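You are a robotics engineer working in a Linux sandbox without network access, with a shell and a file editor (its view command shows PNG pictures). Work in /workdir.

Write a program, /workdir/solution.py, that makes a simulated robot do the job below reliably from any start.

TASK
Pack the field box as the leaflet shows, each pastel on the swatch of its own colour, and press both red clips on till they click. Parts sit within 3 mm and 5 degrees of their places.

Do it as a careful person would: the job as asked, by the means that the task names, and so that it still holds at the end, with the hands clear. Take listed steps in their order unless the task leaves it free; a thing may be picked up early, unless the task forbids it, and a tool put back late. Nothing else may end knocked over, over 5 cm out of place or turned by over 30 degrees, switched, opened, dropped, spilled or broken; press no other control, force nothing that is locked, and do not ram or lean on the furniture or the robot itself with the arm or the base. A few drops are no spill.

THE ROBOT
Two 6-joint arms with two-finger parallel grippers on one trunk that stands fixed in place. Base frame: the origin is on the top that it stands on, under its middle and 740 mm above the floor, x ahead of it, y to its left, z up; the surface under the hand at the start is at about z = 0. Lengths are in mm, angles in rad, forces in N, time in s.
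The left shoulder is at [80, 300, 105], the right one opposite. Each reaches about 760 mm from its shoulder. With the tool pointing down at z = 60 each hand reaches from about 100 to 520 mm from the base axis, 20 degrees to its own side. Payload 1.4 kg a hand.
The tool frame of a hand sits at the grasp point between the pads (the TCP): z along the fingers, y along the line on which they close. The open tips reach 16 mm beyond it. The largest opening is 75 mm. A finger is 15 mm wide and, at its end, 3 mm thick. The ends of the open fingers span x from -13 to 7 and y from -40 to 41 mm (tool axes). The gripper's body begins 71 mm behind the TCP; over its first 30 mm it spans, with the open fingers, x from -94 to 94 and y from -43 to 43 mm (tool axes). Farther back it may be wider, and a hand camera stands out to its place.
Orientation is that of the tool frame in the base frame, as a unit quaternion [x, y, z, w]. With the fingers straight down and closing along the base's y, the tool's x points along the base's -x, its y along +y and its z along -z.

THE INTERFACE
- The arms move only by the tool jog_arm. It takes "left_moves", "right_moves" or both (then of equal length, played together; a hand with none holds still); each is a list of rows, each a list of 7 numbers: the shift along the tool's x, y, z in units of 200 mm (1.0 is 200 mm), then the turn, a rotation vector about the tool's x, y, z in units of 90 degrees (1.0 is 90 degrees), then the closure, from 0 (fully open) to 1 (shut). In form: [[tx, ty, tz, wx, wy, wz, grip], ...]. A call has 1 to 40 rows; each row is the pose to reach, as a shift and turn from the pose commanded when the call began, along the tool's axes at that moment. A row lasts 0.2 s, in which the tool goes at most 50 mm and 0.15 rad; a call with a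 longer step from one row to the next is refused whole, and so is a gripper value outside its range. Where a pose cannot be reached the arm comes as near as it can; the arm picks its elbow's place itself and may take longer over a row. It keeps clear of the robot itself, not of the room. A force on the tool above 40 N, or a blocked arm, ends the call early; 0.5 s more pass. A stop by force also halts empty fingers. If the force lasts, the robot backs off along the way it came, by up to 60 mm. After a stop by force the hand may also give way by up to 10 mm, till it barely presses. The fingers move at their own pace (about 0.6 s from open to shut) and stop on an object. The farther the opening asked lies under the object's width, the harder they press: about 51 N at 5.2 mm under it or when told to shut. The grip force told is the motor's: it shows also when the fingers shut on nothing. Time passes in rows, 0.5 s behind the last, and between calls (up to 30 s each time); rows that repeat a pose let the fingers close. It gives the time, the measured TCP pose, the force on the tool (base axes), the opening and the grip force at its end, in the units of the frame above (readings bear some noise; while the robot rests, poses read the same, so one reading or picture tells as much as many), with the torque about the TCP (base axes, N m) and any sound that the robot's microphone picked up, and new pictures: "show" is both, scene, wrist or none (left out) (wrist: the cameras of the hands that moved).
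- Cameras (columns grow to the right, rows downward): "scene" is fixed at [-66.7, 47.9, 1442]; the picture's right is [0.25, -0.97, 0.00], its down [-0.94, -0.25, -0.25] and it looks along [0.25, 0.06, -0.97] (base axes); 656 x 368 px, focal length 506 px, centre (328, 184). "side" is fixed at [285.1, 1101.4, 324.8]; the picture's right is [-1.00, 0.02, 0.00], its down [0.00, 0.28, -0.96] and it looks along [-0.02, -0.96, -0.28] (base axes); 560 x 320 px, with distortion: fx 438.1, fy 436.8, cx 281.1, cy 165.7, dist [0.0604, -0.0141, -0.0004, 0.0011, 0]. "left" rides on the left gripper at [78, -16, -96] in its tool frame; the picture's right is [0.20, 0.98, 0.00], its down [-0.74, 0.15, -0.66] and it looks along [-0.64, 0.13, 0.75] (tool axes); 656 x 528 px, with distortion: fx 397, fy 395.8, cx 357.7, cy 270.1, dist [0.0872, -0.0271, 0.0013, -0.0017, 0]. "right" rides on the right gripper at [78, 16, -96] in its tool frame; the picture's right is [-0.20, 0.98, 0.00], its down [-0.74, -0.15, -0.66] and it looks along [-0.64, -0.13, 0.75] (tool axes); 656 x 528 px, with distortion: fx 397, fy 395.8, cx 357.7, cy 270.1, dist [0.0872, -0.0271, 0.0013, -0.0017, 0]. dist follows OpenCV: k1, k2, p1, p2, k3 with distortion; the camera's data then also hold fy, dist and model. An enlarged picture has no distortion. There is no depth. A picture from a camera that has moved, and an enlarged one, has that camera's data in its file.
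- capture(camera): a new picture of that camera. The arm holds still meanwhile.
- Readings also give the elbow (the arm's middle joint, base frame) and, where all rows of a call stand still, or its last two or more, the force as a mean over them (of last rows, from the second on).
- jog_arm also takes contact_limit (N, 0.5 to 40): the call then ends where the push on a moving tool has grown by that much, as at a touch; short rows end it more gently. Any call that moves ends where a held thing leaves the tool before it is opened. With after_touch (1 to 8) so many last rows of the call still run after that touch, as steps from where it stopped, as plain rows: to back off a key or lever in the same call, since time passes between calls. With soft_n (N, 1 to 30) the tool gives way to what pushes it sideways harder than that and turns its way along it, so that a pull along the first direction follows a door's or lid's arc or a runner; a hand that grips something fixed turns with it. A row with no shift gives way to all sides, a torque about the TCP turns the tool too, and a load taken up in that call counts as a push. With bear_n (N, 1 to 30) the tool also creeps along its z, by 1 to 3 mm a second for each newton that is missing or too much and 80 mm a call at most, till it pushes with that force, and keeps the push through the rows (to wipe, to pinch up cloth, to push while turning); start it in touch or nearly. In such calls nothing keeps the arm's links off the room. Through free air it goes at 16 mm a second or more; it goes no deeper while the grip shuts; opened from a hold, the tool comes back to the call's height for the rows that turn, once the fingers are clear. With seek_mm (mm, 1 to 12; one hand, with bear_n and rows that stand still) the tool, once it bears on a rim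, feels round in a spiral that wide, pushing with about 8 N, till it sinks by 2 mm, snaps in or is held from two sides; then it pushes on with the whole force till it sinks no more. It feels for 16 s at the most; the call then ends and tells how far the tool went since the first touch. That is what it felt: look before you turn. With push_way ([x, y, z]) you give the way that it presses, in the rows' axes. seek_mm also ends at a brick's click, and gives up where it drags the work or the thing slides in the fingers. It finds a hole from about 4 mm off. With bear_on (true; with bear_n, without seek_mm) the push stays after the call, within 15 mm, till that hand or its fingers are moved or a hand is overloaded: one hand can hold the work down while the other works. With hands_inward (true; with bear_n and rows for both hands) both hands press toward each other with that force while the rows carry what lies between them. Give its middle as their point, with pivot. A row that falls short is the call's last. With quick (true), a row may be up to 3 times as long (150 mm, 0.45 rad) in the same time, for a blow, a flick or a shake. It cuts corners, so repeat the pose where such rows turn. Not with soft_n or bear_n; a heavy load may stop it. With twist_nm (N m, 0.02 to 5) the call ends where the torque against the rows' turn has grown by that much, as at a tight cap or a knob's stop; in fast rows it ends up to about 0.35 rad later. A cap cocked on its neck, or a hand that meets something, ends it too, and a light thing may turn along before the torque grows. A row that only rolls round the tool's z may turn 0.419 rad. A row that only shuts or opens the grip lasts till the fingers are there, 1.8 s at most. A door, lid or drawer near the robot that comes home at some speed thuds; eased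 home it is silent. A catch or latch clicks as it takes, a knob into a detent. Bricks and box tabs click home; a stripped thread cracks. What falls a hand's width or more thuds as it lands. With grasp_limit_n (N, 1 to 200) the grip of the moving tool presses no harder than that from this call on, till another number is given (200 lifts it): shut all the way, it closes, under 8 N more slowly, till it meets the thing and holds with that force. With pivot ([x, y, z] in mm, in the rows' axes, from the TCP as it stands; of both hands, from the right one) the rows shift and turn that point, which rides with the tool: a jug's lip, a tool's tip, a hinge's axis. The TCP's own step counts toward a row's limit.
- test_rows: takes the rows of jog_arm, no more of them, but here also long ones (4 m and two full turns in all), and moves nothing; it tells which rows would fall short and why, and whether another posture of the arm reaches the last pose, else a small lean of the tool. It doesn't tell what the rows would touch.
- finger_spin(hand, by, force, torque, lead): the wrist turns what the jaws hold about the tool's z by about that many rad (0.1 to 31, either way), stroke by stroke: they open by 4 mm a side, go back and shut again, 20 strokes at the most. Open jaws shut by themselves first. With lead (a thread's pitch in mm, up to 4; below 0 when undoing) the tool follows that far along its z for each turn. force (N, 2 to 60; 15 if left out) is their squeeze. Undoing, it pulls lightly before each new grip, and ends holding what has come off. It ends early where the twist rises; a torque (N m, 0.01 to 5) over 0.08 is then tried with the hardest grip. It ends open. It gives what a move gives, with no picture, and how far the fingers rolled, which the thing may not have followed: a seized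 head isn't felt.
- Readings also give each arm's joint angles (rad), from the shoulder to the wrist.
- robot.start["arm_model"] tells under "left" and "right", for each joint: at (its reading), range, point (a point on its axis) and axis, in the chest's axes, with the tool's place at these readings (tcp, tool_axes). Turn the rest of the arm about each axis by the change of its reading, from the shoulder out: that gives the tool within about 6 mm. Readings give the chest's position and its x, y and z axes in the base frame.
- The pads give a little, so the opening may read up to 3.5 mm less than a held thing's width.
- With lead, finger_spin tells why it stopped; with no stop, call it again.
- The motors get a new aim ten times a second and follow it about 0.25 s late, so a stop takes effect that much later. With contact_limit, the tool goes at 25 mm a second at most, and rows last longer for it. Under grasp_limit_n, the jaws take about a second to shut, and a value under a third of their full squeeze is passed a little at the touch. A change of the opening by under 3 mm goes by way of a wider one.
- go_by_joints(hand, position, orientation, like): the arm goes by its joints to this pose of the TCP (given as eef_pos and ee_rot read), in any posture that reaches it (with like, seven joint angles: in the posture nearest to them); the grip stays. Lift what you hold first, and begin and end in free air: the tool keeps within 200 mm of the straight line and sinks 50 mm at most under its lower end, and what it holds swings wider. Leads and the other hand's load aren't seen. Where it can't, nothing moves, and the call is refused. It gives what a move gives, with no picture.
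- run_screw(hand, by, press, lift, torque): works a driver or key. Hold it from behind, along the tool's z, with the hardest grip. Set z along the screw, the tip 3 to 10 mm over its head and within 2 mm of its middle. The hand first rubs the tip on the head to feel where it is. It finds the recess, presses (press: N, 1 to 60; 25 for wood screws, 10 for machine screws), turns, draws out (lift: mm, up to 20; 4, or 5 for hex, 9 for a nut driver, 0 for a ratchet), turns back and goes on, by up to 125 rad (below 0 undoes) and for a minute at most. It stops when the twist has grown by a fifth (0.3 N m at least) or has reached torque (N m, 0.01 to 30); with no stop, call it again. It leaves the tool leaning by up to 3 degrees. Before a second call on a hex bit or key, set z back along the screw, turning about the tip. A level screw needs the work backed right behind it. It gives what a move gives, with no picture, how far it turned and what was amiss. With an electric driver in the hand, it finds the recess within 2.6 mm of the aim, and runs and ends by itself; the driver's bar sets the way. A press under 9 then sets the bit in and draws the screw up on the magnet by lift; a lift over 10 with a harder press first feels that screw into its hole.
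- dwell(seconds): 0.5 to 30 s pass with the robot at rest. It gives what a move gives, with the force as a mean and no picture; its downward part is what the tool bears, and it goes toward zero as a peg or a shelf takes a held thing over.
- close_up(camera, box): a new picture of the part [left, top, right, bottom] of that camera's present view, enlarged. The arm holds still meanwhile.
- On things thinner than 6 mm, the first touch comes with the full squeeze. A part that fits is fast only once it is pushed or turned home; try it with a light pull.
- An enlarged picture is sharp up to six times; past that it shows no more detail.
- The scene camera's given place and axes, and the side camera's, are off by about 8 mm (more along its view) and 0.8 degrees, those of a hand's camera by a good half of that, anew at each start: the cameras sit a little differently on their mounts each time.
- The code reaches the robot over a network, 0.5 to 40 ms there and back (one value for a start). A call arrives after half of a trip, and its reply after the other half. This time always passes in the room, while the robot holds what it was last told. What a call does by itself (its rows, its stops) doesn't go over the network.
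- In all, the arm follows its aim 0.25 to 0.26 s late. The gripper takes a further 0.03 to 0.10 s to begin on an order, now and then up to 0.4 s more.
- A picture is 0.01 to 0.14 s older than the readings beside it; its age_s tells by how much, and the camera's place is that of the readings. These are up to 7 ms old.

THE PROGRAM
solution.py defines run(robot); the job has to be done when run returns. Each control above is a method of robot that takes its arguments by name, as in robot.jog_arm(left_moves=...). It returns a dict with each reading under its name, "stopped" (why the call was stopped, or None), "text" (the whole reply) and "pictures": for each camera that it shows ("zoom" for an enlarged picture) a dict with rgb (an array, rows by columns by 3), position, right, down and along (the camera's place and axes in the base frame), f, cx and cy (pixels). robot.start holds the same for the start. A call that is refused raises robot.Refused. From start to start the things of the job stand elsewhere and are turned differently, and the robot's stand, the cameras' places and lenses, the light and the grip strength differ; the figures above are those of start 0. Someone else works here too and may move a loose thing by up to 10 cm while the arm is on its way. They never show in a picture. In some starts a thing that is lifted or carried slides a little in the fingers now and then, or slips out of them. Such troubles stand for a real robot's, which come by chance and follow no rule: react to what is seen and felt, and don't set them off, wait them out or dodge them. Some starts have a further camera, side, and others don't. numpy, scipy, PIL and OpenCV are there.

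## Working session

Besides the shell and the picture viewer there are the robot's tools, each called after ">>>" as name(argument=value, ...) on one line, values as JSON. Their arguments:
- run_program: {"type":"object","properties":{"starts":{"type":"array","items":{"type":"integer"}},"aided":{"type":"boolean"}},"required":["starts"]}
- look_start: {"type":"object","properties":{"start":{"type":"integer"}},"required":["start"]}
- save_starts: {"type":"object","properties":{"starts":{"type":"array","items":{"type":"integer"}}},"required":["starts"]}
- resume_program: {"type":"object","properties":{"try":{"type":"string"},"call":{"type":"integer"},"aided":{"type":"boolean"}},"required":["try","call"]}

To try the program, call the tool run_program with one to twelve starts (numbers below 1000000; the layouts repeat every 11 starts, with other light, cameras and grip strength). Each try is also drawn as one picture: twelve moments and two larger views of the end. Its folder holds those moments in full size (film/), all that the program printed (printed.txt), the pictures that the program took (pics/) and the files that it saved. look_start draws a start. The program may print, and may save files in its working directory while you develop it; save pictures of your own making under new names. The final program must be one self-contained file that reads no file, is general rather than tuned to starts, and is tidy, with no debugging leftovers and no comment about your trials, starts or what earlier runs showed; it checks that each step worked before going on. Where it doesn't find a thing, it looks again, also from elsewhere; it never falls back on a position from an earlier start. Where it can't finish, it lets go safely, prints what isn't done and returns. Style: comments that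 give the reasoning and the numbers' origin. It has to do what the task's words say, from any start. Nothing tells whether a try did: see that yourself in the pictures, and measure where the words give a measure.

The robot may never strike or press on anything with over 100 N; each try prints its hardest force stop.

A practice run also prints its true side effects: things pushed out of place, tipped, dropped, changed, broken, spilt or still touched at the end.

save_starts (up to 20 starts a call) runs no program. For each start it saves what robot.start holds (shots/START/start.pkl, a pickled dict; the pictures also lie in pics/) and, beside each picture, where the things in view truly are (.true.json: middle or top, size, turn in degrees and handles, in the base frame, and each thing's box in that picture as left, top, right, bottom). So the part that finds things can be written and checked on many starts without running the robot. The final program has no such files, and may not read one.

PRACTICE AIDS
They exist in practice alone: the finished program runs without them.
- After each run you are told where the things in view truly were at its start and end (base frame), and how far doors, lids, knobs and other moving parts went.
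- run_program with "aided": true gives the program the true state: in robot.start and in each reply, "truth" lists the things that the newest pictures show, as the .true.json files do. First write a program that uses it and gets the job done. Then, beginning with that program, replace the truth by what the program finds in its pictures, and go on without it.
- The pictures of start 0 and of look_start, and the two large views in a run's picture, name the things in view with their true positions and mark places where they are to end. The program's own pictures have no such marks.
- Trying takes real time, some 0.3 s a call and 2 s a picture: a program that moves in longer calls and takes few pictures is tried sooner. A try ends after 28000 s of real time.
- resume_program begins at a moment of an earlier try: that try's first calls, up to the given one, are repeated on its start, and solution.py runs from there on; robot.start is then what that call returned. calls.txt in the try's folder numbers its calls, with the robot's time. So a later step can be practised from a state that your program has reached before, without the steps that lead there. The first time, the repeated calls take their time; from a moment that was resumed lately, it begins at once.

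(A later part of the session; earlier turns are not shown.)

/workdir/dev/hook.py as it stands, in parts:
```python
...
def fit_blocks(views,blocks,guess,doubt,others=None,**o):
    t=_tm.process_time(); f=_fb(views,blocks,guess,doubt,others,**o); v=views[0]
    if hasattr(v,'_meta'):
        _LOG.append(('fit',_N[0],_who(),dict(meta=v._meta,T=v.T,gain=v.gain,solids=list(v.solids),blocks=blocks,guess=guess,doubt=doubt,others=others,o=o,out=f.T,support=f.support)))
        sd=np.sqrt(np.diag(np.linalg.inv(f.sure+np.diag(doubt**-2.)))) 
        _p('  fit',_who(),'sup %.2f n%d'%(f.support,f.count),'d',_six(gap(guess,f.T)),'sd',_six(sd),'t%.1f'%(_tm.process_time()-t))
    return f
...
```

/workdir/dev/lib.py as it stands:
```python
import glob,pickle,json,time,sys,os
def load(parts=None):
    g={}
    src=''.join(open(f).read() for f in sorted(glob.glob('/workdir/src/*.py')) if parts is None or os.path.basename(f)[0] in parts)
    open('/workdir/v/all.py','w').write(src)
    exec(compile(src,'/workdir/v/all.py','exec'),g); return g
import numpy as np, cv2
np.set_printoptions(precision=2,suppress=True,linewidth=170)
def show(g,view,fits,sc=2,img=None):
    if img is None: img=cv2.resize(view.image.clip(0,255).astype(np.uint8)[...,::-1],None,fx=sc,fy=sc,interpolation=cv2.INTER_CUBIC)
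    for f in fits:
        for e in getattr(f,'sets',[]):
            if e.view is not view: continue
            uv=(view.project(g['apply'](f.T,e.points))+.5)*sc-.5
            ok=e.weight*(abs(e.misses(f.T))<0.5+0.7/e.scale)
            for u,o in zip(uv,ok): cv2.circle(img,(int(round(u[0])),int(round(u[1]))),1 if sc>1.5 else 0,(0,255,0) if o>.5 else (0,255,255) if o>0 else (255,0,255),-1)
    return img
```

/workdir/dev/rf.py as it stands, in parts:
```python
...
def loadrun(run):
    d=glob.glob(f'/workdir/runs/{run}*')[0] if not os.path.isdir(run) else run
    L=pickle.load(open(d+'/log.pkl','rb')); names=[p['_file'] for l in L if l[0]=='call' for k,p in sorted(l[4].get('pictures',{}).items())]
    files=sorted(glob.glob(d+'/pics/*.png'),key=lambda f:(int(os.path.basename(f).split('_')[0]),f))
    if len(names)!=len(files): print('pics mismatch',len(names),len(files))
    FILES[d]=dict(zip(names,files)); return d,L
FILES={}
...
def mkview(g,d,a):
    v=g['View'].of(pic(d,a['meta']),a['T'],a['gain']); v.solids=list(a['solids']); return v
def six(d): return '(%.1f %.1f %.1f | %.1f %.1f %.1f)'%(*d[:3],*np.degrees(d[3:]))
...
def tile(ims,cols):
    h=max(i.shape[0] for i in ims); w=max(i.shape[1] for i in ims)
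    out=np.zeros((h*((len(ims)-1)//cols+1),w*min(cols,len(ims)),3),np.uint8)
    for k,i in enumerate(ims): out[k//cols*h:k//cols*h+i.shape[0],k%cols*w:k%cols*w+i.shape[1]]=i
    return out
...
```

>>> resume_program(try="019_start22", call=373, aided=true)

```text
start 22: the program ran to its end; ended at 1087 s after 8 calls; force stops 0; side effects: none; picture: runs/022_start22/film.png
truly, at the start (base frame, mm): field box middle [297.0, 200.0, 28.0], turned -90.0 degrees; chunky pastel middle [101.0, 142.0, 9.0], turned -115.0 degrees; chunky pastel middle [529.0, -118.0, 13.0], turned -141.0 degrees; chunky pastel middle [68.0, -122.0, 9.0], turned -10.0 degrees; chunky pastel middle [438.0, -190.0, 17.0], turned 169.0 degrees; chunky pastel middle [343.0, 14.0, 17.0], turned 66.0 degrees; chunky pastel middle [348.0, -70.0, 17.0], turned 179.0 degrees; chunky pastel middle [462.0, -120.0, 17.0], turned -45.0 degrees; chunky pastel middle [260.0, -95.0, 17.0], turned 122.0 degrees; chunky pastel middle [454.0, -13.0, 17.0], turned -41.0 degrees; chunky pastel middle [133.0, 61.0, 9.0], turned 129.0 degrees; chunky pastel middle [491.0, 101.0, 17.0], turned -64.0 degrees; chunky pastel middle [153.0, -61.0, 9.0], turned -86.0 degrees; foam-lined cover middle [183.0, 495.0, 21.0], turned -44.0 degrees; foam-lined cover middle [355.0, 450.0, 22.0], turned 0.0 degrees; foam-lined cover middle [463.0, 450.0, 22.0], turned 0.0 degrees
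truly, at the end (base frame, mm): field box middle [297.0, 200.0, 28.0], turned -90.0 degrees; foam-lined cover middle [296.0, 292.0, 51.0], turned 90.0 degrees; foam-lined cover middle [296.0, 199.0, 51.0], turned 90.0 degrees; foam-lined cover middle [297.0, 107.0, 51.0], turned -90.0 degrees; divider middle [297.0, 154.0, 32.0], turned 90.0 degrees; spring clip middle [297.0, 246.0, 49.0], turned -90.0 degrees; spring clip middle [364.0, 616.0, 21.0], turned 85.0 degrees; packing board middle [354.0, 200.0, 9.0], turned -90.0 degrees; purple duster middle [353.0, -568.0, 19.0]; red duster middle [119.0, -503.0, 14.0]; orange duster middle [299.0, -339.0, 16.0]; field box leaflet middle [630.0, 133.0, 133.0], turned -90.0 degrees; holder leaflet middle [641.0, -400.0, 133.0], turned -90.0 degrees
start t 1081.5 [299.7, 249.0, 68.8] F [0.6, 1.5, 17.0] w 48.9 HEARD snap
     spring clip [297.0, 246.0, 49.0] -90.0 1 [32.0, 66.0]
     spring clip [364.0, 616.0, 21.0] 85.0 3 [0.0, 42.0]
  zoom t None None F None w None HEARD None
     spring clip [297.0, 246.0, 49.0] -90.0 1 [32.0, 66.0]
     spring clip [364.0, 616.0, 21.0] 85.0 3 [0.0, 42.0]
up t 1082.8 [299.5, 248.6, 69.6] F [-2.2, -0.4, 0.0] w 49.3 HEARD None
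     spring clip [297.0, 246.0, 49.0] -90.0 0 [32.0, 66.0]
     spring clip [364.0, 616.0, 21.0] 85.0 3 [0.0, 42.0]
  zoom t None None F None w None HEARD None
     spring clip [297.0, 246.0, 49.0] -90.0 0 [32.0, 66.0]
     spring clip [364.0, 616.0, 21.0] 85.0 3 [0.0, 42.0]
open t 1083.8 [300.4, 248.8, 69.5] F [0.5, -0.4, 0.4] w 58.3 HEARD None
     spring clip [297.0, 246.0, 49.0] -90.0 0 [32.0, 66.0]
     spring clip [364.0, 616.0, 21.0] 85.0 3 [0.0, 42.0]
wait t 1085.4 [300.4, 248.8, 69.5] F [-0.2, 0.1, 0.0] w 58.3 HEARD None
     spring clip [297.0, 246.0, 49.0] -90.0 0 [32.0, 66.0]
     spring clip [364.0, 616.0, 21.0] 85.0 3 [0.0, 42.0]
  zoom t None None F None w None HEARD None
     spring clip [297.0, 246.0, 49.0] -90.0 0 [32.0, 66.0]
     spring clip [364.0, 616.0, 21.0] 85.0 3 [0.0, 42.0]
rise t 1086.6 [298.1, 248.3, 97.3] F [-0.3, -0.6, 0.4] w 58.3 HEARD None
     spring clip [297.0, 246.0, 49.0] -90.0 0 [32.0, 66.0]
     spring clip [364.0, 616.0, 21.0] 85.0 3 [0.0, 42.0]
  zoom t None None F None w None HEARD None
     spring clip [297.0, 246.0, 49.0] -90.0 0 [32.0, 66.0]
     spring clip [364.0, 616.0, 21.0] 85.0 3 [0.0, 42.0]
```

```bash
cd /workdir; cat > solution.py <<'E'
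import numpy as np
def run(robot):
    def tell(tag,r):
        t=[x for x in r.get('truth',[]) if x['name']=='spring clip' and x['centre'][2]>35]
        print(tag,r.get('time_s'),r.get('left_eef_pos'),'F',r.get('left_contact_force'),'w',r.get('left_grip_width'),'HEARD' ,r.get('heard'),[(x['centre'],x['yaw'],x['tilt'],x['foot_top_z']) for x in t])
    tell('start',robot.start)
    tell('wait',robot.jog_arm(left_moves=[[0,0,0,0,0,0,0.227]]*5,show='wrist'))
    tell('grip',robot.jog_arm(left_moves=[[0,0,0,0,0,0,1]],grasp_limit_n=45))
    tell('grip',robot.jog_arm(left_moves=[[0,0,0,0,0,0,1]],grasp_limit_n=45))
    for k in range(4):
        tell('pull',robot.jog_arm(left_moves=[[0,0,-.015,0,0,0,1]]*3,show='wrist'))
E
```

```text
(no output)
```

>>> resume_program(try="019_start23", call=389, aided=true)

```text
start 23: the program ran to its end; ended at 1102 s after 7 calls; force stops 0; side effects: none; picture: runs/023_start23/film.png
truly, at the start (base frame, mm): field box middle [297.0, 200.0, 28.0], turned -90.0 degrees; chunky pastel middle [116.0, 53.0, 9.0], turned 161.0 degrees; chunky pastel middle [655.0, -69.0, 9.0], turned -120.0 degrees; chunky pastel middle [313.0, -8.0, 17.0], turned -93.0 degrees; chunky pastel middle [494.0, 24.0, 17.0], turned 133.0 degrees; chunky pastel middle [475.0, 120.0, 17.0], turned 69.0 degrees; chunky pastel middle [369.0, 22.0, 17.0], turned -6.0 degrees; chunky pastel middle [168.0, -40.0, 9.0], turned -97.0 degrees; chunky pastel middle [177.0, 167.0, 9.0], turned 105.0 degrees; chunky pastel middle [266.0, -1.0, 17.0], turned 64.0 degrees; chunky pastel middle [239.0, -77.0, 17.0], turned -81.0 degrees; chunky pastel middle [576.0, -61.0, 9.0], turned -17.0 degrees; chunky pastel middle [194.0, -145.0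, 16.0], turned -146.0 degrees; foam-lined cover middle [177.0, 455.0, 20.0], turned -131.0 degrees; foam-lined cover middle [355.0, 450.0, 22.0], turned 0.0 degrees; foam-lined cover middle [463.0, 450.0, 22.0], turned 0.0 degrees
truly, at the end (base frame, mm): field box middle [297.0, 200.0, 28.0], turned -90.0 degrees; chunky pastel middle [346.0, 291.0, 29.0], turned 91.0 degrees; chunky pastel middle [314.0, 293.0, 29.0], turned -90.0 degrees; chunky pastel middle [281.0, 291.0, 29.0], turned -91.0 degrees; chunky pastel middle [347.0, 200.0, 29.0], turned 89.0 degrees; chunky pastel middle [313.0, 199.0, 29.0], turned -91.0 degrees; chunky pastel middle [281.0, 199.0, 29.0], turned -92.0 degrees; chunky pastel middle [248.0, 199.0, 29.0], turned -90.0 degrees; chunky pastel middle [347.0, 107.0, 29.0], turned 90.0 degrees; chunky pastel middle [314.0, 107.0, 29.0], turned -91.0 degrees; chunky pastel middle [281.0, 109.0, 29.0], turned 89.0 degrees; foam-lined cover middle [297.0, 201.0, 51.0], turned -90.0 degrees; foam-lined cover middle [297.0, 292.0, 51.0], turned 90.0 degrees; foam-lined cover middle [297.0, 109.0, 51.0], turned -90.0 degrees; divider middle [298.0, 246.0, 32.0], turned -90.0 degrees; divider middle [297.0, 154.0, 32.0], turned 90.0 degrees
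start 1093.4 [296.9, 250.0, 68.7] F [-0.1, -0.6, -0.1] w 58.3 HEARD None []
wait 1094.9 [296.9, 250.0, 68.7] F [-0.3, 0.7, -0.4] w 58.3 HEARD None []
grip 1096.9 [297.4, 249.8, 69.5] F [1.2, -0.7, 0.4] w 0.0 HEARD None []
grip 1097.6 [297.5, 250.1, 69.5] F [-0.4, -0.6, -0.3] w 0.0 HEARD None []
pull 1098.8 [297.3, 249.3, 71.7] F [0.2, 0.2, -0.8] w 0.0 HEARD None []
pull 1099.9 [297.0, 249.2, 73.7] F [0.1, 0.4, -1.2] w 0.0 HEARD None []
pull 1101.1 [298.6, 248.2, 77.4] F [-0.8, 1.1, -0.4] w 0.0 HEARD None []
pull 1102.2 [298.1, 248.0, 80.1] F [-0.8, -0.5, -0.6] w 0.0 HEARD None []
```

```bash
cd /workdir; cp dev/solution_019.py solution.py; cat dev/rr.py | head -50; cat dev/rf.py | head -40; cat env.sh
```

```text
"""overlays across runs with logged results: rr.py run:n,n run:n ... [scale] ; crop to the top 430 rows"""
from rf import *
g=load('abcde'); sc=1.; ims=[]; args=sys.argv[1:]
if ':' not in args[-1]: sc=float(args.pop())
for a in args:
    r,ns=a.split(':'); d,L=loadrun(r)
    for n in map(int,ns.split(',')):
        img=None
        for l in L:
            if l[0]=='fit' and l[1]==n:
                v,f=refit(g,d,l[3]); img=show(g,v,[f],sc,img)
        if img is None: img=cv2.resize(cv2.imread([f for k,f in FILES[d].items() if k.startswith(f'{n:03d}_')][0]),None,fx=sc,fy=sc)
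        img=img[:int(400*sc),int(80*sc):int(570*sc)].copy(); cv2.putText(img,r[-2:]+':'+str(n),(5,20),0,.7,(255,255,255),2); ims.append(img)
cv2.imwrite('/workdir/v/r.png',tile(ims,max(1,int(2000/ims[0].shape[1]))))
"""replay fits: rf.py RUN out.png call[,call..] [scale]"""
from lib import *
def loadrun(run):
    d=glob.glob(f'/workdir/runs/{run}*')[0] if not os.path.isdir(run) else run
    L=pickle.load(open(d+'/log.pkl','rb')); names=[p['_file'] for l in L if l[0]=='call' for k,p in sorted(l[4].get('pictures',{}).items())]
    files=sorted(glob.glob(d+'/pics/*.png'),key=lambda f:(int(os.path.basename(f).split('_')[0]),f))
    if len(names)!=len(files): print('pics mismatch',len(names),len(files))
    FILES[d]=dict(zip(names,files)); return d,L
FILES={}
def pic(d,meta):
    p=dict(meta); p['rgb']=cv2.imread(FILES[d][meta['_file']])[...,::-1].copy(); return p
def mkview(g,d,a):
    v=g['View'].of(pic(d,a['meta']),a['T'],a['gain']); v.solids=list(a['solids']); return v
def six(d): return '(%.1f %.1f %.1f | %.1f %.1f %.1f)'%(*d[:3],*np.degrees(d[3:]))
def refit(g,d,a,**o):
    v=mkview(g,d,a); return v,g['fit_blocks']([v],a['blocks'],a['guess'],a['doubt'],a['others'],**{**a['o'],**o})
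def tile(ims,cols):
    h=max(i.shape[0] for i in ims); w=max(i.shape[1] for i in ims)
    out=np.zeros((h*((len(ims)-1)//cols+1),w*min(cols,len(ims)),3),np.uint8)
    for k,i in enumerate(ims): out[k//cols*h:k//cols*h+i.shape[0],k%cols*w:k%cols*w+i.shape[1]]=i
    return out
if __name__=='__main__':
    g=load('abcde'); d,L=loadrun(sys.argv[1]); sc=float(sys.argv[3]) if len(sys.argv)>3 else 1; ims=[]
    for n in map(int,sys.argv[2].split(',')):
        img=None
        for l in L:
            if l[0]=='fit' and l[1]==n:
                v,f=refit(g,d,l[3]); print(n,l[2],'%.2f was %.2f'%(f.support,l[3]['support']),six(g['gap'](l[3]['guess'],f.T)))
                img=show(g,v,[f],sc,img)
        if img is None: img=cv2.resize(cv2.imread([f for k,f in FILES[d].items() if k.startswith(f'{n:03d}_')][0]),None,fx=sc,fy=sc)
        img=img[:int(430*sc)].copy(); cv2.putText(img,str(n),(5,20),0,.7,(255,255,255),2); ims.append(img)
    cv2.imwrite('/workdir/v/r.png',tile(ims,max(1,int(2000/ims[0].shape[1]))))
def scene_views(g,d,L,n,fix=np.eye(4)):
    """views of the last scene capture at or before call n"""
    C=[l for l in L if l[0]=='call' and l[1]<=n]; k=max(i for i,l in enumerate(C) if l[2]=='capture'); V=[]
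    for l in C[k:]:
        if l[2] not in('capture','close_up'): break
        p=pic(d,list(l[4]['pictures'].values())[0]); V.append(g['View'].of(p,V[0].T if V else fix@g['camera_pose'](p)))
    return V
export MALLOC_TRIM_THRESHOLD_=1000000000 MALLOC_MMAP_THRESHOLD_=1000000000 OPENBLAS_NUM_THREADS=1
```

```bash
cd /workdir/dev; . ../env.sh; cat > t60.py <<'E'
from rf import *
g=load('abcde'); G=type('G',(),g)
pose,turn,inv,gap,spread=[g[k] for k in 'pose turn inv gap spread'.split()]
ims=[]
for r in range(22,33):
    d,L=loadrun(f'019_start{r}')
    snaps=[l[1] for l in L if l[0]=='call' and l[4].get('heard')=='snap']; pops=[l[1] for l in L if l[0]=='call' and l[4].get('heard')=='pop']
    pop1=any(snaps[0]<p<snaps[1] for p in pops)
    last={}
    for l in L:
        if l[0]=='fit' and 'see_box' in l[2] and snaps[0]<l[1]<=snaps[1]: last[l[1]]=l[3]
    for n,a in last.items():
        v=mkview(g,d,a); seat=a['out']@pose((-46,0,39.8-16))@turn(z=90)
        f=g['fit_blocks']([v],g['CLIP'],seat,spread(1,1,2,2,1.5,1),None)
        print(r,'POP' if pop1 else 'ok ',n,'%.2f n%d'%(f.support,f.count),six(gap(seat,f.T)))
    n=sorted(last)[0]; img=cv2.imread(FILES[d][last[n]['meta']['_file']])[:330].copy(); cv2.putText(img,f'{r} {"POP" if pop1 else "ok"}',(5,20),0,.7,(255,255,255),2); ims.append(img)
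cv2.imwrite('/workdir/v/r.png',tile(ims,3))
E
python3 t60.py
```

```text
22 POP 385 1.00 n10 (-0.0 0.4 -0.0 | -0.6 0.0 0.2)
22 POP 386 1.00 n9 (-0.0 0.8 -0.3 | -1.0 0.1 0.5)
22 POP 387 1.00 n5 (-0.0 0.6 -0.2 | -0.8 0.1 0.6)
22 POP 388 1.00 n11 (-0.0 0.7 -0.2 | -1.0 0.0 0.3)
23 POP 400 0.00 n0 (0.0 0.0 0.0 | 0.0 0.0 0.0)
23 POP 401 0.00 n0 (0.0 0.0 0.0 | 0.0 0.0 0.0)
23 POP 402 0.00 n0 (0.0 0.0 0.0 | 0.0 0.0 0.0)
23 POP 403 0.00 n0 (0.0 0.0 0.0 | 0.0 0.0 0.0)
24 ok  461 0.00 n0 (0.0 0.0 0.0 | 0.0 0.0 0.0)
24 ok  462 0.00 n0 (0.0 0.0 0.0 | 0.0 0.0 0.0)
24 ok  463 0.00 n0 (0.0 0.0 0.0 | 0.0 0.0 0.0)
25 POP 468 0.00 n0 (0.0 0.0 0.0 | 0.0 0.0 0.0)
25 POP 469 0.00 n0 (0.0 0.0 0.0 | 0.0 0.0 0.0)
26 POP 423 0.00 n0 (0.0 0.0 0.0 | 0.0 0.0 0.0)
26 POP 424 0.00 n0 (0.0 0.0 0.0 | 0.0 0.0 0.0)
26 POP 425 0.00 n0 (0.0 0.0 0.0 | 0.0 0.0 0.0)
26 POP 426 0.00 n0 (0.0 0.0 0.0 | 0.0 0.0 0.0)
27 ok  615 0.00 n0 (0.0 0.0 0.0 | 0.0 0.0 0.0)
27 ok  616 0.00 n0 (0.0 0.0 0.0 | 0.0 0.0 0.0)
27 ok  617 0.00 n0 (0.0 0.0 0.0 | 0.0 0.0 0.0)
28 ok  386 0.88 n143 (-0.1 0.6 0.7 | 2.7 -1.4 -0.0)
28 ok  387 0.84 n122 (0.1 0.8 -0.3 | 2.5 -0.0 1.3)
28 ok  388 0.86 n109 (-0.4 -0.3 1.6 | 2.5 -0.2 -0.0)
29 POP 350 0.00 n0 (0.0 0.0 0.0 | 0.0 0.0 0.0)
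29 POP 351 0.00 n0 (0.0 0.0 0.0 | 0.0 0.0 0.0)
29 POP 352 0.00 n0 (0.0 0.0 0.0 | 0.0 0.0 0.0)
29 POP 353 0.00 n0 (0.0 0.0 0.0 | 0.0 0.0 0.0)
29 POP 354 0.00 n0 (0.0 0.0 0.0 | 0.0 0.0 0.0)
29 POP 355 0.00 n0 (0.0 0.0 0.0 | 0.0 0.0 0.0)
30 ok  410 0.00 n0 (0.0 0.0 0.0 | 0.0 0.0 0.0)
30 ok  411 0.00 n0 (0.0 0.0 0.0 | 0.0 0.0 0.0)
30 ok  412 0.00 n0 (0.0 0.0 0.0 | 0.0 0.0 0.0)
31 ok  395 0.00 n0 (0.0 0.0 0.0 | 0.0 0.0 0.0)
31 ok  396 0.00 n0 (0.0 0.0 0.0 | 0.0 0.0 0.0)
31 ok  397 0.00 n0 (0.0 0.0 0.0 | 0.0 0.0 0.0)
32 ok  383 0.00 n0 (0.0 0.0 0.0 | 0.0 0.0 0.0)
32 ok  384 0.00 n0 (0.0 0.0 0.0 | 0.0 0.0 0.0)
32 ok  385 0.00 n0 (0.0 0.0 0.0 | 0.0 0.0 0.0)
```

View /workdir/v/r.png

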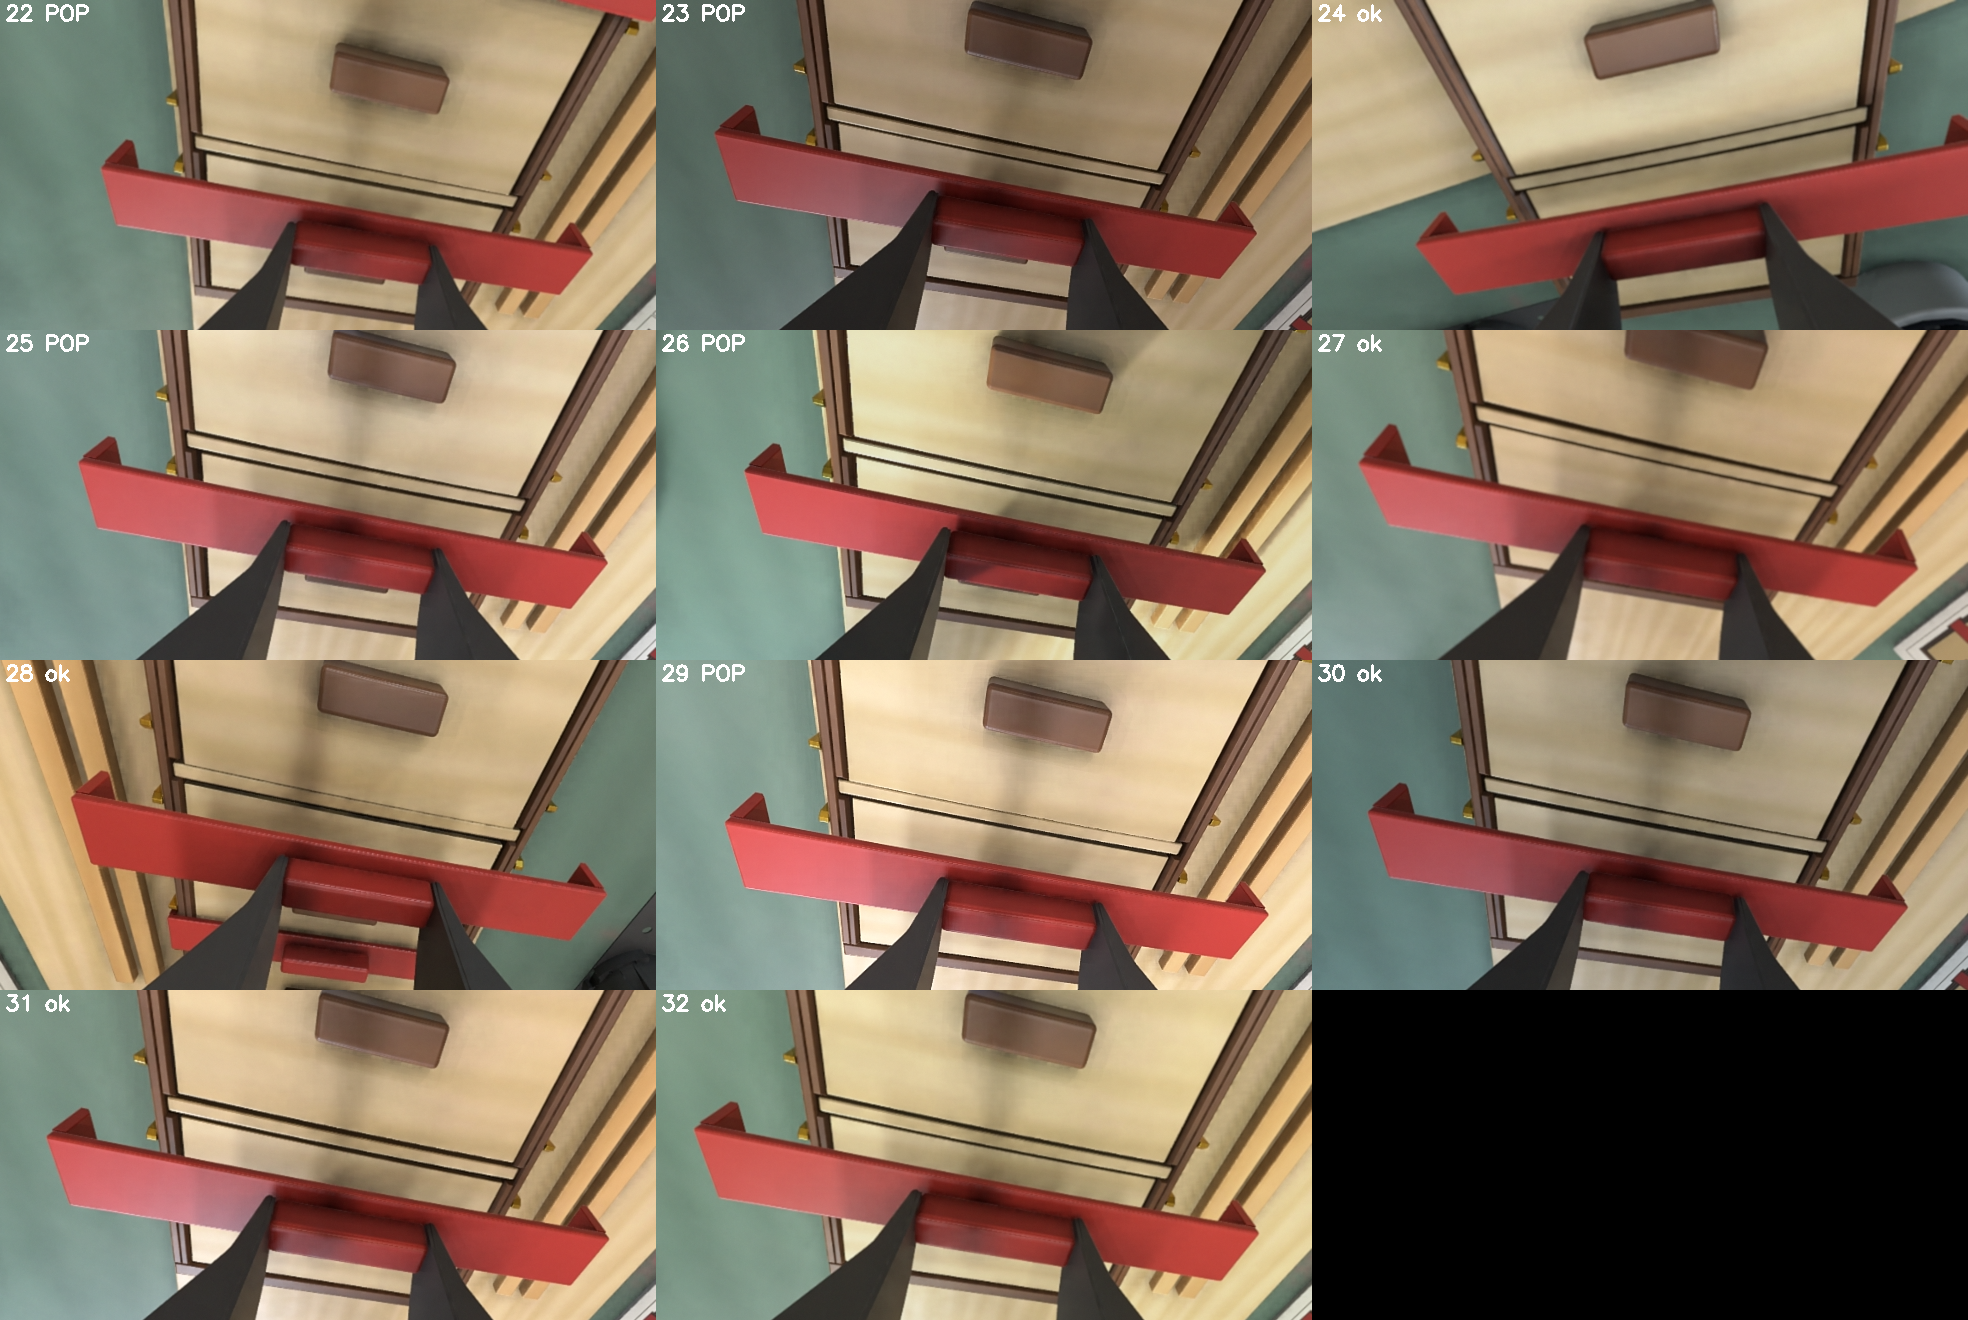

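```bash
cd /workdir; cat > solution.py <<'E'
import numpy as np
def run(robot):
    def tell(tag,r):
        t=[x for x in r.get('truth',[]) if (x['name']=='spring clip' and x['centre'][2]>35) or x['name']=='field box']
        print(tag,r.get('left_eef_pos'),'F',r.get('left_contact_force'),r.get('left_moment'),'w',r.get('left_grip_width'),'HEARD '+str(r.get('heard')) if r.get('heard') else '',[(x['centre'],x['tilt'],x['foot_top_z']) for x in t])
        return r.get('heard')
    def mv(tag,d=(0,0,0),w=(0,0,0),g=1,n=2,show='none'):
        return tell(tag,robot.jog_arm(left_moves=[[*(np.array(d)*min(k+1,n)/n/200).tolist(),*(np.array(w)*min(k+1,n)/n/90).tolist(),g] for k in range(n+1)],show=show))
    mv('relax',(0,0,-19),n=6)
    for k in range(12):
        if mv('pull%d'%k,(0,0,-3),show='wrist' if k%2 else 'none'): break
    mv('look',show='wrist')
    for j in range(k+1+6):
        mv('down%d'%j,(0,0,3))
    mv('look',show='wrist')
E
```

```text
(no output)
```

>>> resume_program(try="019_start22", call=373, aided=true)

```text
start 22: the program ran to its end; ended at 1106 s after 21 calls; force stops 0; side effects: fb clip0 is still touched; picture: runs/024_start22/film.png
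truly, at the start (base frame, mm): field box middle [297.0, 200.0, 28.0], turned -90.0 degrees; chunky pastel middle [101.0, 142.0, 9.0], turned -115.0 degrees; chunky pastel middle [529.0, -118.0, 13.0], turned -141.0 degrees; chunky pastel middle [68.0, -122.0, 9.0], turned -10.0 degrees; chunky pastel middle [438.0, -190.0, 17.0], turned 169.0 degrees; chunky pastel middle [343.0, 14.0, 17.0], turned 66.0 degrees; chunky pastel middle [348.0, -70.0, 17.0], turned 179.0 degrees; chunky pastel middle [462.0, -120.0, 17.0], turned -45.0 degrees; chunky pastel middle [260.0, -95.0, 17.0], turned 122.0 degrees; chunky pastel middle [454.0, -13.0, 17.0], turned -41.0 degrees; chunky pastel middle [133.0, 61.0, 9.0], turned 129.0 degrees; chunky pastel middle [491.0, 101.0, 17.0], turned -64.0 degrees; chunky pastel middle [153.0, -61.0, 9.0], turned -86.0 degrees; foam-lined cover middle [183.0, 495.0, 21.0], turned -44.0 degrees; foam-lined cover middle [355.0, 450.0, 22.0], turned 0.0 degrees; foam-lined cover middle [463.0, 450.0, 22.0], turned 0.0 degrees
truly, at the end (base frame, mm): field box middle [295.0, 202.0, 28.0], turned -90.0 degrees; foam-lined cover middle [294.0, 294.0, 51.0], turned 90.0 degrees; foam-lined cover middle [294.0, 201.0, 51.0], turned 90.0 degrees; foam-lined cover middle [295.0, 109.0, 51.0], turned -90.0 degrees; divider middle [295.0, 156.0, 32.0], turned 90.0 degrees; spring clip middle [295.0, 248.0, 49.0], turned -90.0 degrees; spring clip middle [364.0, 616.0, 21.0], turned 85.0 degrees; packing board middle [354.0, 200.0, 9.0], turned -90.0 degrees; purple duster middle [353.0, -568.0, 19.0]; red duster middle [119.0, -503.0, 14.0]; orange duster middle [299.0, -339.0, 16.0]; field box leaflet middle [630.0, 133.0, 133.0], turned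 -90.0 degrees; holder leaflet middle [641.0, -400.0, 133.0], turned -90.0 degrees
3.1] F [-1.8, -0.7, -8.3] [-0.02, -0.18, -0.03] w 49.3  [([296.0, 201.0, 30.0], 1, [8.0, 53.0]), ([296.0, 247.0, 52.0], 1, [33.0, 71.0])]
pull5 [298.9, 250.6, 79.7] F [0.5, -0.4, -2.5] [0.02, -0.05, -0.01] w 49.3 HEARD pop [([295.0, 202.0, 28.0], 0, [8.0, 48.0]), ([296.0, 248.0, 59.0], 1, [40.0, 78.0])]
look [298.9, 250.6, 79.8] F [0.9, -0.1, -0.5] [0.06, -0.03, 0.02] w 49.3  [([295.0, 202.0, 28.0], 0, [8.0, 48.0]), ([296.0, 248.0, 59.0], 1, [40.0, 78.0])]
down0 [299.3, 250.3, 82.5] F [0.3, 0.2, 0.7] [0.04, 0.0, 0.05] w 49.3  [([295.0, 202.0, 28.0], 0, [8.0, 48.0]), ([296.0, 247.0, 62.0], 1, [44.0, 79.0])]
down1 [298.3, 250.3, 79.0] F [-0.2, 0.2, -0.3] [0.02, -0.02, -0.03] w 49.3  [([295.0, 202.0, 28.0], 0, [8.0, 48.0]), ([295.0, 248.0, 58.0], 1, [40.0, 76.0])]
down2 [298.6, 250.0, 77.7] F [-0.3, 0.2, 0.2] [0.04, 0.02, -0.05] w 49.3  [([295.0, 202.0, 28.0], 0, [8.0, 48.0]), ([296.0, 247.0, 57.0], 1, [39.0, 75.0])]
down3 [298.7, 250.5, 74.1] F [-0.6, 0.1, -0.8] [0.02, 0.01, 0.01] w 49.3  [([295.0, 202.0, 28.0], 0, [8.0, 48.0]), ([295.0, 247.0, 53.0], 1, [36.0, 71.0])]
down4 [298.6, 250.4, 70.9] F [-0.4, 0.5, 0.8] [0.05, 0.0, -0.01] w 49.3  [([295.0, 202.0, 28.0], 0, [8.0, 48.0]), ([295.0, 248.0, 50.0], 1, [32.0, 68.0])]
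down5 [298.6, 250.2, 70.6] F [0.7, 0.5, 3.5] [0.02, 0.01, 0.01] w 49.3  [([295.0, 202.0, 28.0], 0, [8.0, 48.0]), ([295.0, 248.0, 50.0], 1, [32.0, 68.0])]
down6 [298.4, 250.4, 69.8] F [-1.9, 1.5, 4.6] [-0.11, -0.19, 0.06] w 49.3 HEARD snap [([295.0, 202.0, 28.0], 0, [8.0, 48.0]), ([295.0, 248.0, 49.0], 1, [32.0, 67.0])]
down7 [298.3, 250.3, 69.6] F [-0.9, 1.6, 7.4] [-0.08, -0.27, 0.12] w 49.3  [([295.0, 202.0, 28.0], 0, [8.0, 48.0]), ([295.0, 248.0, 49.0], 1, [32.0, 67.0])]
down8 [298.2, 250.5, 69.2] F [-1.2, 1.3, 8.5] [-0.05, -0.08, 0.02] w 49.3  [([295.0, 202.0, 28.0], 0, [8.0, 48.0]), ([295.0, 248.0, 49.0], 0, [32.0, 66.0])]
down9 [298.2, 250.5, 69.0] F [-1.9, 3.3, 12.2] [-0.05, 0.03, 0.02] w 49.3  [([295.0, 202.0, 28.0], 0, [8.0, 48.0]), ([295.0, 248.0, 49.0], 0, [32.0, 66.0])]
down10 [298.2, 250.5, 68.8] F [-1.7, 3.1, 15.4] [-0.07, 0.15, 0.02] w 49.3  [([295.0, 202.0, 28.0], 0, [8.0, 48.0]), ([295.0, 248.0, 49.0], 0, [32.0, 66.0])]
down11 [297.7, 250.5, 68.5] F [1.5, 1.8, 16.2] [0.25, 0.9, -0.1] w 49.3  [([295.0, 202.0, 28.0], 0, [8.0, 48.0]), ([295.0, 248.0, 49.0], 0, [32.0, 66.0])]
look [297.7, 250.5, 68.5] F [-0.1, 3.2, 16.4] [0.18, 0.67, -0.07] w 49.2  [([295.0, 202.0, 28.0], 0, [8.0, 48.0]), ([295.0, 248.0, 49.0], 0, [32.0, 66.0])]
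```

```bash
cd /workdir; cat runs/024_start22/printed.txt | cut -c1-200
```

```text
relax [299.7, 248.4, 69.6] F [-1.8, 0.6, 1.4] [0.16, -0.14, 0.02] w 49.3  [([297.0, 200.0, 28.0], 0, [8.0, 48.0]), ([297.0, 246.0, 49.0], 0, [32.0, 66.0])]
pull0 [299.6, 248.6, 69.8] F [-1.6, 0.0, -2.2] [0.06, -0.14, -0.05] w 49.3  [([297.0, 200.0, 28.0], 0, [8.0, 48.0]), ([297.0, 246.0, 49.0], 0, [32.0, 66.0])]
pull1 [299.2, 248.3, 69.9] F [-2.2, 0.0, -4.5] [-0.11, -0.08, -0.06] w 49.3  [([297.0, 200.0, 28.0], 0, [8.0, 48.0]), ([297.0, 246.0, 49.0], 0, [32.0, 66.0])]
pull2 [298.5, 249.1, 70.4] F [-1.7, 0.0, -8.0] [-0.05, -0.22, 0.01] w 49.3  [([297.0, 200.0, 28.0], 0, [8.0, 49.0]), ([297.0, 246.0, 50.0], 0, [32.0, 67.0])]
pull3 [298.0, 250.0, 71.9] F [-1.0, -0.2, -7.9] [0.0, -0.2, -0.02] w 49.3  [([296.0, 201.0, 30.0], 1, [8.0, 51.0]), ([296.0, 247.0, 51.0], 1, [33.0, 69.0])]
pull4 [298.2, 249.7, 73.1] F [-1.8, -0.7, -8.3] [-0.02, -0.18, -0.03] w 49.3  [([296.0, 201.0, 30.0], 1, [8.0, 53.0]), ([296.0, 247.0, 52.0], 1, [33.0, 71.0])]
pull5 [298.9, 250.6, 79.7] F [0.5, -0.4, -2.5] [0.02, -0.05, -0.01] w 49.3 HEARD pop [([295.0, 202.0, 28.0], 0, [8.0, 48.0]), ([296.0, 248.0, 59.0], 1, [40.0, 78.0])]
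look [298.9, 250.6, 79.8] F [0.9, -0.1, -0.5] [0.06, -0.03, 0.02] w 49.3  [([295.0, 202.0, 28.0], 0, [8.0, 48.0]), ([296.0, 248.0, 59.0], 1, [40.0, 78.0])]
down0 [299.3, 250.3, 82.5] F [0.3, 0.2, 0.7] [0.04, 0.0, 0.05] w 49.3  [([295.0, 202.0, 28.0], 0, [8.0, 48.0]), ([296.0, 247.0, 62.0], 1, [44.0, 79.0])]
down1 [298.3, 250.3, 79.0] F [-0.2, 0.2, -0.3] [0.02, -0.02, -0.03] w 49.3  [([295.0, 202.0, 28.0], 0, [8.0, 48.0]), ([295.0, 248.0, 58.0], 1, [40.0, 76.0])]
down2 [298.6, 250.0, 77.7] F [-0.3, 0.2, 0.2] [0.04, 0.02, -0.05] w 49.3  [([295.0, 202.0, 28.0], 0, [8.0, 48.0]), ([296.0, 247.0, 57.0], 1, [39.0, 75.0])]
down3 [298.7, 250.5, 74.1] F [-0.6, 0.1, -0.8] [0.02, 0.01, 0.01] w 49.3  [([295.0, 202.0, 28.0], 0, [8.0, 48.0]), ([295.0, 247.0, 53.0], 1, [36.0, 71.0])]
down4 [298.6, 250.4, 70.9] F [-0.4, 0.5, 0.8] [0.05, 0.0, -0.01] w 49.3  [([295.0, 202.0, 28.0], 0, [8.0, 48.0]), ([295.0, 248.0, 50.0], 1, [32.0, 68.0])]
down5 [298.6, 250.2, 70.6] F [0.7, 0.5, 3.5] [0.02, 0.01, 0.01] w 49.3  [([295.0, 202.0, 28.0], 0, [8.0, 48.0]), ([295.0, 248.0, 50.0], 1, [32.0, 68.0])]
down6 [298.4, 250.4, 69.8] F [-1.9, 1.5, 4.6] [-0.11, -0.19, 0.06] w 49.3 HEARD snap [([295.0, 202.0, 28.0], 0, [8.0, 48.0]), ([295.0, 248.0, 49.0], 1, [32.0, 67.0])]
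down7 [298.3, 250.3, 69.6] F [-0.9, 1.6, 7.4] [-0.08, -0.27, 0.12] w 49.3  [([295.0, 202.0, 28.0], 0, [8.0, 48.0]), ([295.0, 248.0, 49.0], 1, [32.0, 67.0])]
down8 [298.2, 250.5, 69.2] F [-1.2, 1.3, 8.5] [-0.05, -0.08, 0.02] w 49.3  [([295.0, 202.0, 28.0], 0, [8.0, 48.0]), ([295.0, 248.0, 49.0], 0, [32.0, 66.0])]
down9 [298.2, 250.5, 69.0] F [-1.9, 3.3, 12.2] [-0.05, 0.03, 0.02] w 49.3  [([295.0, 202.0, 28.0], 0, [8.0, 48.0]), ([295.0, 248.0, 49.0], 0, [32.0, 66.0])]
down10 [298.2, 250.5, 68.8] F [-1.7, 3.1, 15.4] [-0.07, 0.15, 0.02] w 49.3  [([295.0, 202.0, 28.0], 0, [8.0, 48.0]), ([295.0, 248.0, 49.0], 0, [32.0, 66.0])]
down11 [297.7, 250.5, 68.5] F [1.5, 1.8, 16.2] [0.25, 0.9, -0.1] w 49.3  [([295.0, 202.0, 28.0], 0, [8.0, 48.0]), ([295.0, 248.0, 49.0], 0, [32.0, 66.0])]
look [297.7, 250.5, 68.5] F [-0.1, 3.2, 16.4] [0.18, 0.67, -0.07] w 49.2  [([295.0, 202.0, 28.0], 0, [8.0, 48.0]), ([295.0, 248.0, 49.0], 0, [32.0, 66.0])]
```

```bash
cd /workdir; cat > solution.py <<'E'
import numpy as np
def run(robot):
    def tell(tag,r):
        t=[x for x in r.get('truth',[]) if (x['name']=='spring clip' and x['centre'][2]>35)]
        print(tag,r.get('left_eef_pos'),'F',r.get('left_contact_force'),'w',r.get('left_grip_width'),'HEARD '+repr(r.get('heard')) if r.get('heard') else '',[(x['centre'],x['tilt'],x['foot_top_z']) for x in t][:1] if r.get('pictures') else '', r['stopped'] or '')
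        return r.get('heard')
    def rows(tag,pts,g,show='none',step=3):
        R=[];a=np.zeros(3)
        for p in pts:
            p=np.array(p,float); n=max(int(np.linalg.norm(p-a)/step),1)
            R+=[[*((a+(p-a)*(k+1)/n)/200).tolist(),0,0,0,g] for k in range(n)]; a=p
        return tell(tag,robot.jog_arm(left_moves=R,show=show))
    def shut():
        for _ in range(2): tell('shut',robot.jog_arm(left_moves=[[0,0,0,0,0,0,1]],grasp_limit_n=45))
    rows('relax',[(0,0,-19)],1)
    rows('pop+snap',[(0,0,-20)]*3+[(0,0,10)]*3+[(0,0,0)],1,step=5)
    rows('pop+snap+pop',[(0,0,-20)]*3+[(0,0,10)]*3+[(0,0,-20)]*3,1,step=5)
    rows('rest',[(0,0,18)]*2,1,'wrist')
    for off in ((0,0),(6,0),(-6,0),(0,4)):
        tell('open',robot.jog_arm(left_moves=[[0,0,0,0,0,0,0.08]]))
        rows('aside',[(*off,0)]*2,.08)
        rows('press',[(0,0,16)]*3,.08,'wrist')
        rows('harder',[(0,0,14)]*3,.08)
        rows('shear',[(8,0,0),(-8,0,0),(0,0,0)],.08)
        rows('back',[(0,0,-40)],.08,'wrist',step=8)
        rows('in',[(-off[0],-off[1],10)]*2,.08)
        shut()
        rows('pull',[(0,0,-20)]*3,1)
        rows('rest',[(0,0,19)]*2,1,'wrist')
E
```

```text
(no output)
```

>>> resume_program(try="019_start22", call=373, aided=true)

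```text
start 22: the program ran to its end; ended at 1162 s after 48 calls; force stops 0; side effects: fb clip0 is still touched; picture: runs/025_start22/film.png
truly, at the start (base frame, mm): field box middle [297.0, 200.0, 28.0], turned -90.0 degrees; chunky pastel middle [101.0, 142.0, 9.0], turned -115.0 degrees; chunky pastel middle [529.0, -118.0, 13.0], turned -141.0 degrees; chunky pastel middle [68.0, -122.0, 9.0], turned -10.0 degrees; chunky pastel middle [438.0, -190.0, 17.0], turned 169.0 degrees; chunky pastel middle [343.0, 14.0, 17.0], turned 66.0 degrees; chunky pastel middle [348.0, -70.0, 17.0], turned 179.0 degrees; chunky pastel middle [462.0, -120.0, 17.0], turned -45.0 degrees; chunky pastel middle [260.0, -95.0, 17.0], turned 122.0 degrees; chunky pastel middle [454.0, -13.0, 17.0], turned -41.0 degrees; chunky pastel middle [133.0, 61.0, 9.0], turned 129.0 degrees; chunky pastel middle [491.0, 101.0, 17.0], turned -64.0 degrees; chunky pastel middle [153.0, -61.0, 9.0], turned -86.0 degrees; foam-lined cover middle [183.0, 495.0, 21.0], turned -44.0 degrees; foam-lined cover middle [355.0, 450.0, 22.0], turned 0.0 degrees; foam-lined cover middle [463.0, 450.0, 22.0], turned 0.0 degrees
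truly, at the end (base frame, mm): field box middle [295.0, 204.0, 28.0], turned -90.0 degrees; foam-lined cover middle [294.0, 295.0, 51.0], turned 90.0 degrees; foam-lined cover middle [294.0, 203.0, 51.0], turned 90.0 degrees; foam-lined cover middle [295.0, 111.0, 51.0], turned -90.0 degrees; divider middle [295.0, 158.0, 32.0], turned 90.0 degrees; spring clip middle [295.0, 250.0, 50.0], turned -90.0 degrees; spring clip middle [364.0, 616.0, 21.0], turned 85.0 degrees; packing board middle [354.0, 200.0, 9.0], turned -90.0 degrees; purple duster middle [353.0, -568.0, 19.0]; red duster middle [119.0, -503.0, 14.0]; orange duster middle [299.0, -339.0, 16.0]; field box leaflet middle [630.0, 133.0, 133.0], turned -90.0 degrees; holder leaflet middle [641.0, -400.0, 133.0], turned -90.0 degrees
w 49.0   
shut [297.2, 249.0, 70.5] F [-1.1, 0.6, 0.5] w 49.0   
pull [297.4, 247.6, 88.5] F [0.6, 0.0, -1.1] w 49.0 HEARD 'pop'  
rest [297.6, 249.0, 71.6] F [0.1, 0.9, 0.9] w 49.0  [([294.0, 249.0, 50.0], 0, [33.0, 67.0])] 
open [297.3, 248.3, 71.0] F [0.1, 1.0, -0.3] w 68.9   
aside [297.4, 243.3, 70.3] F [-0.6, -0.8, -0.4] w 68.9   
press [299.4, 243.2, 67.6] F [-0.2, 1.9, 11.4] w 68.9 HEARD 'snap' [([294.0, 250.0, 49.0], 0, [32.0, 66.0])] 
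harder [299.0, 243.5, 66.9] F [-0.6, 4.0, 23.0] w 68.9   
shear [298.8, 243.7, 66.8] F [-2.0, 6.3, 23.4] w 68.9   
back [298.0, 241.7, 80.6] F [-0.4, 0.8, -2.0] w 68.9  [([294.0, 250.0, 49.0], 0, [32.0, 66.0])] 
in [299.6, 247.3, 72.6] F [0.2, 0.6, 0.5] w 68.9   
shut [297.8, 248.5, 71.5] F [0.8, -0.1, 1.9] w 49.1   
shut [297.8, 248.5, 71.5] F [0.1, -0.5, 1.2] w 49.1   
pull [297.6, 247.5, 88.4] F [-0.2, -0.6, -0.3] w 49.1 HEARD 'pop'  
rest [297.6, 248.0, 72.6] F [-0.3, 0.3, 0.8] w 49.1  [([295.0, 250.0, 50.0], 0, [33.0, 67.0])] 
open [297.6, 248.1, 72.3] F [0.9, 0.1, 0.6] w 69.0   
aside [298.6, 254.5, 71.8] F [-0.1, -1.0, -0.3] w 69.0   
press [299.3, 253.9, 67.6] F [0.4, 2.5, 11.4] w 69.0 HEARD 'snap' [([294.0, 250.0, 49.0], 0, [32.0, 66.0])] 
harder [298.9, 254.4, 66.9] F [-0.4, 4.2, 22.0] w 69.0   
shear [298.8, 254.4, 67.0] F [-2.0, 6.4, 22.8] w 69.0   
back [297.7, 253.5, 81.1] F [-0.8, 0.8, -0.5] w 69.0  [([294.0, 250.0, 49.0], 0, [32.0, 66.0])] 
in [299.4, 247.7, 73.2] F [1.3, -0.1, -0.8] w 69.0   
shut [297.6, 249.0, 72.9] F [1.1, 0.9, 2.8] w 48.9   
shut [297.6, 249.0, 72.9] F [0.3, 0.0, 2.1] w 48.9   
pull [297.9, 248.2, 89.2] F [0.6, 0.8, -0.5] w 48.9 HEARD 'pop'  
rest [297.6, 248.7, 74.1] F [-0.3, 1.0, 0.0] w 48.9  [([295.0, 249.0, 50.0], 0, [33.0, 67.0])] 
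open [298.1, 249.0, 73.6] F [-0.4, 0.2, 0.0] w 68.9   
aside [295.9, 248.8, 72.4] F [0.6, 0.3, 0.5] w 68.9   
press [295.4, 249.0, 67.3] F [1.7, 1.4, 11.8] w 68.9 HEARD 'snap' [([295.0, 250.0, 49.0], 0, [32.0, 66.0])] 
harder [295.3, 249.2, 67.0] F [-0.7, 4.9, 22.5] w 68.9   
shear [295.1, 249.4, 67.0] F [-1.1, 6.0, 22.5] w 69.0   
back [294.7, 247.9, 82.6] F [-1.3, 1.3, -0.5] w 68.9  [([295.0, 250.0, 49.0], 0, [32.0, 66.0])] 
in [299.9, 247.5, 74.2] F [-0.2, -0.1, -0.8] w 68.9   
shut [298.0, 248.0, 73.6] F [0.3, -0.3, 1.3] w 49.2   
shut [297.9, 247.9, 73.6] F [0.8, 0.6, 2.0] w 49.2   
pull [297.6, 247.4, 90.4] F [0.1, 0.4, -0.6] w 49.2 HEARD 'pop'  
rest [298.2, 248.6, 74.6] F [0.6, 0.7, 1.1] w 49.2  [([295.0, 250.0, 50.0], 1, [32.0, 68.0])]
```

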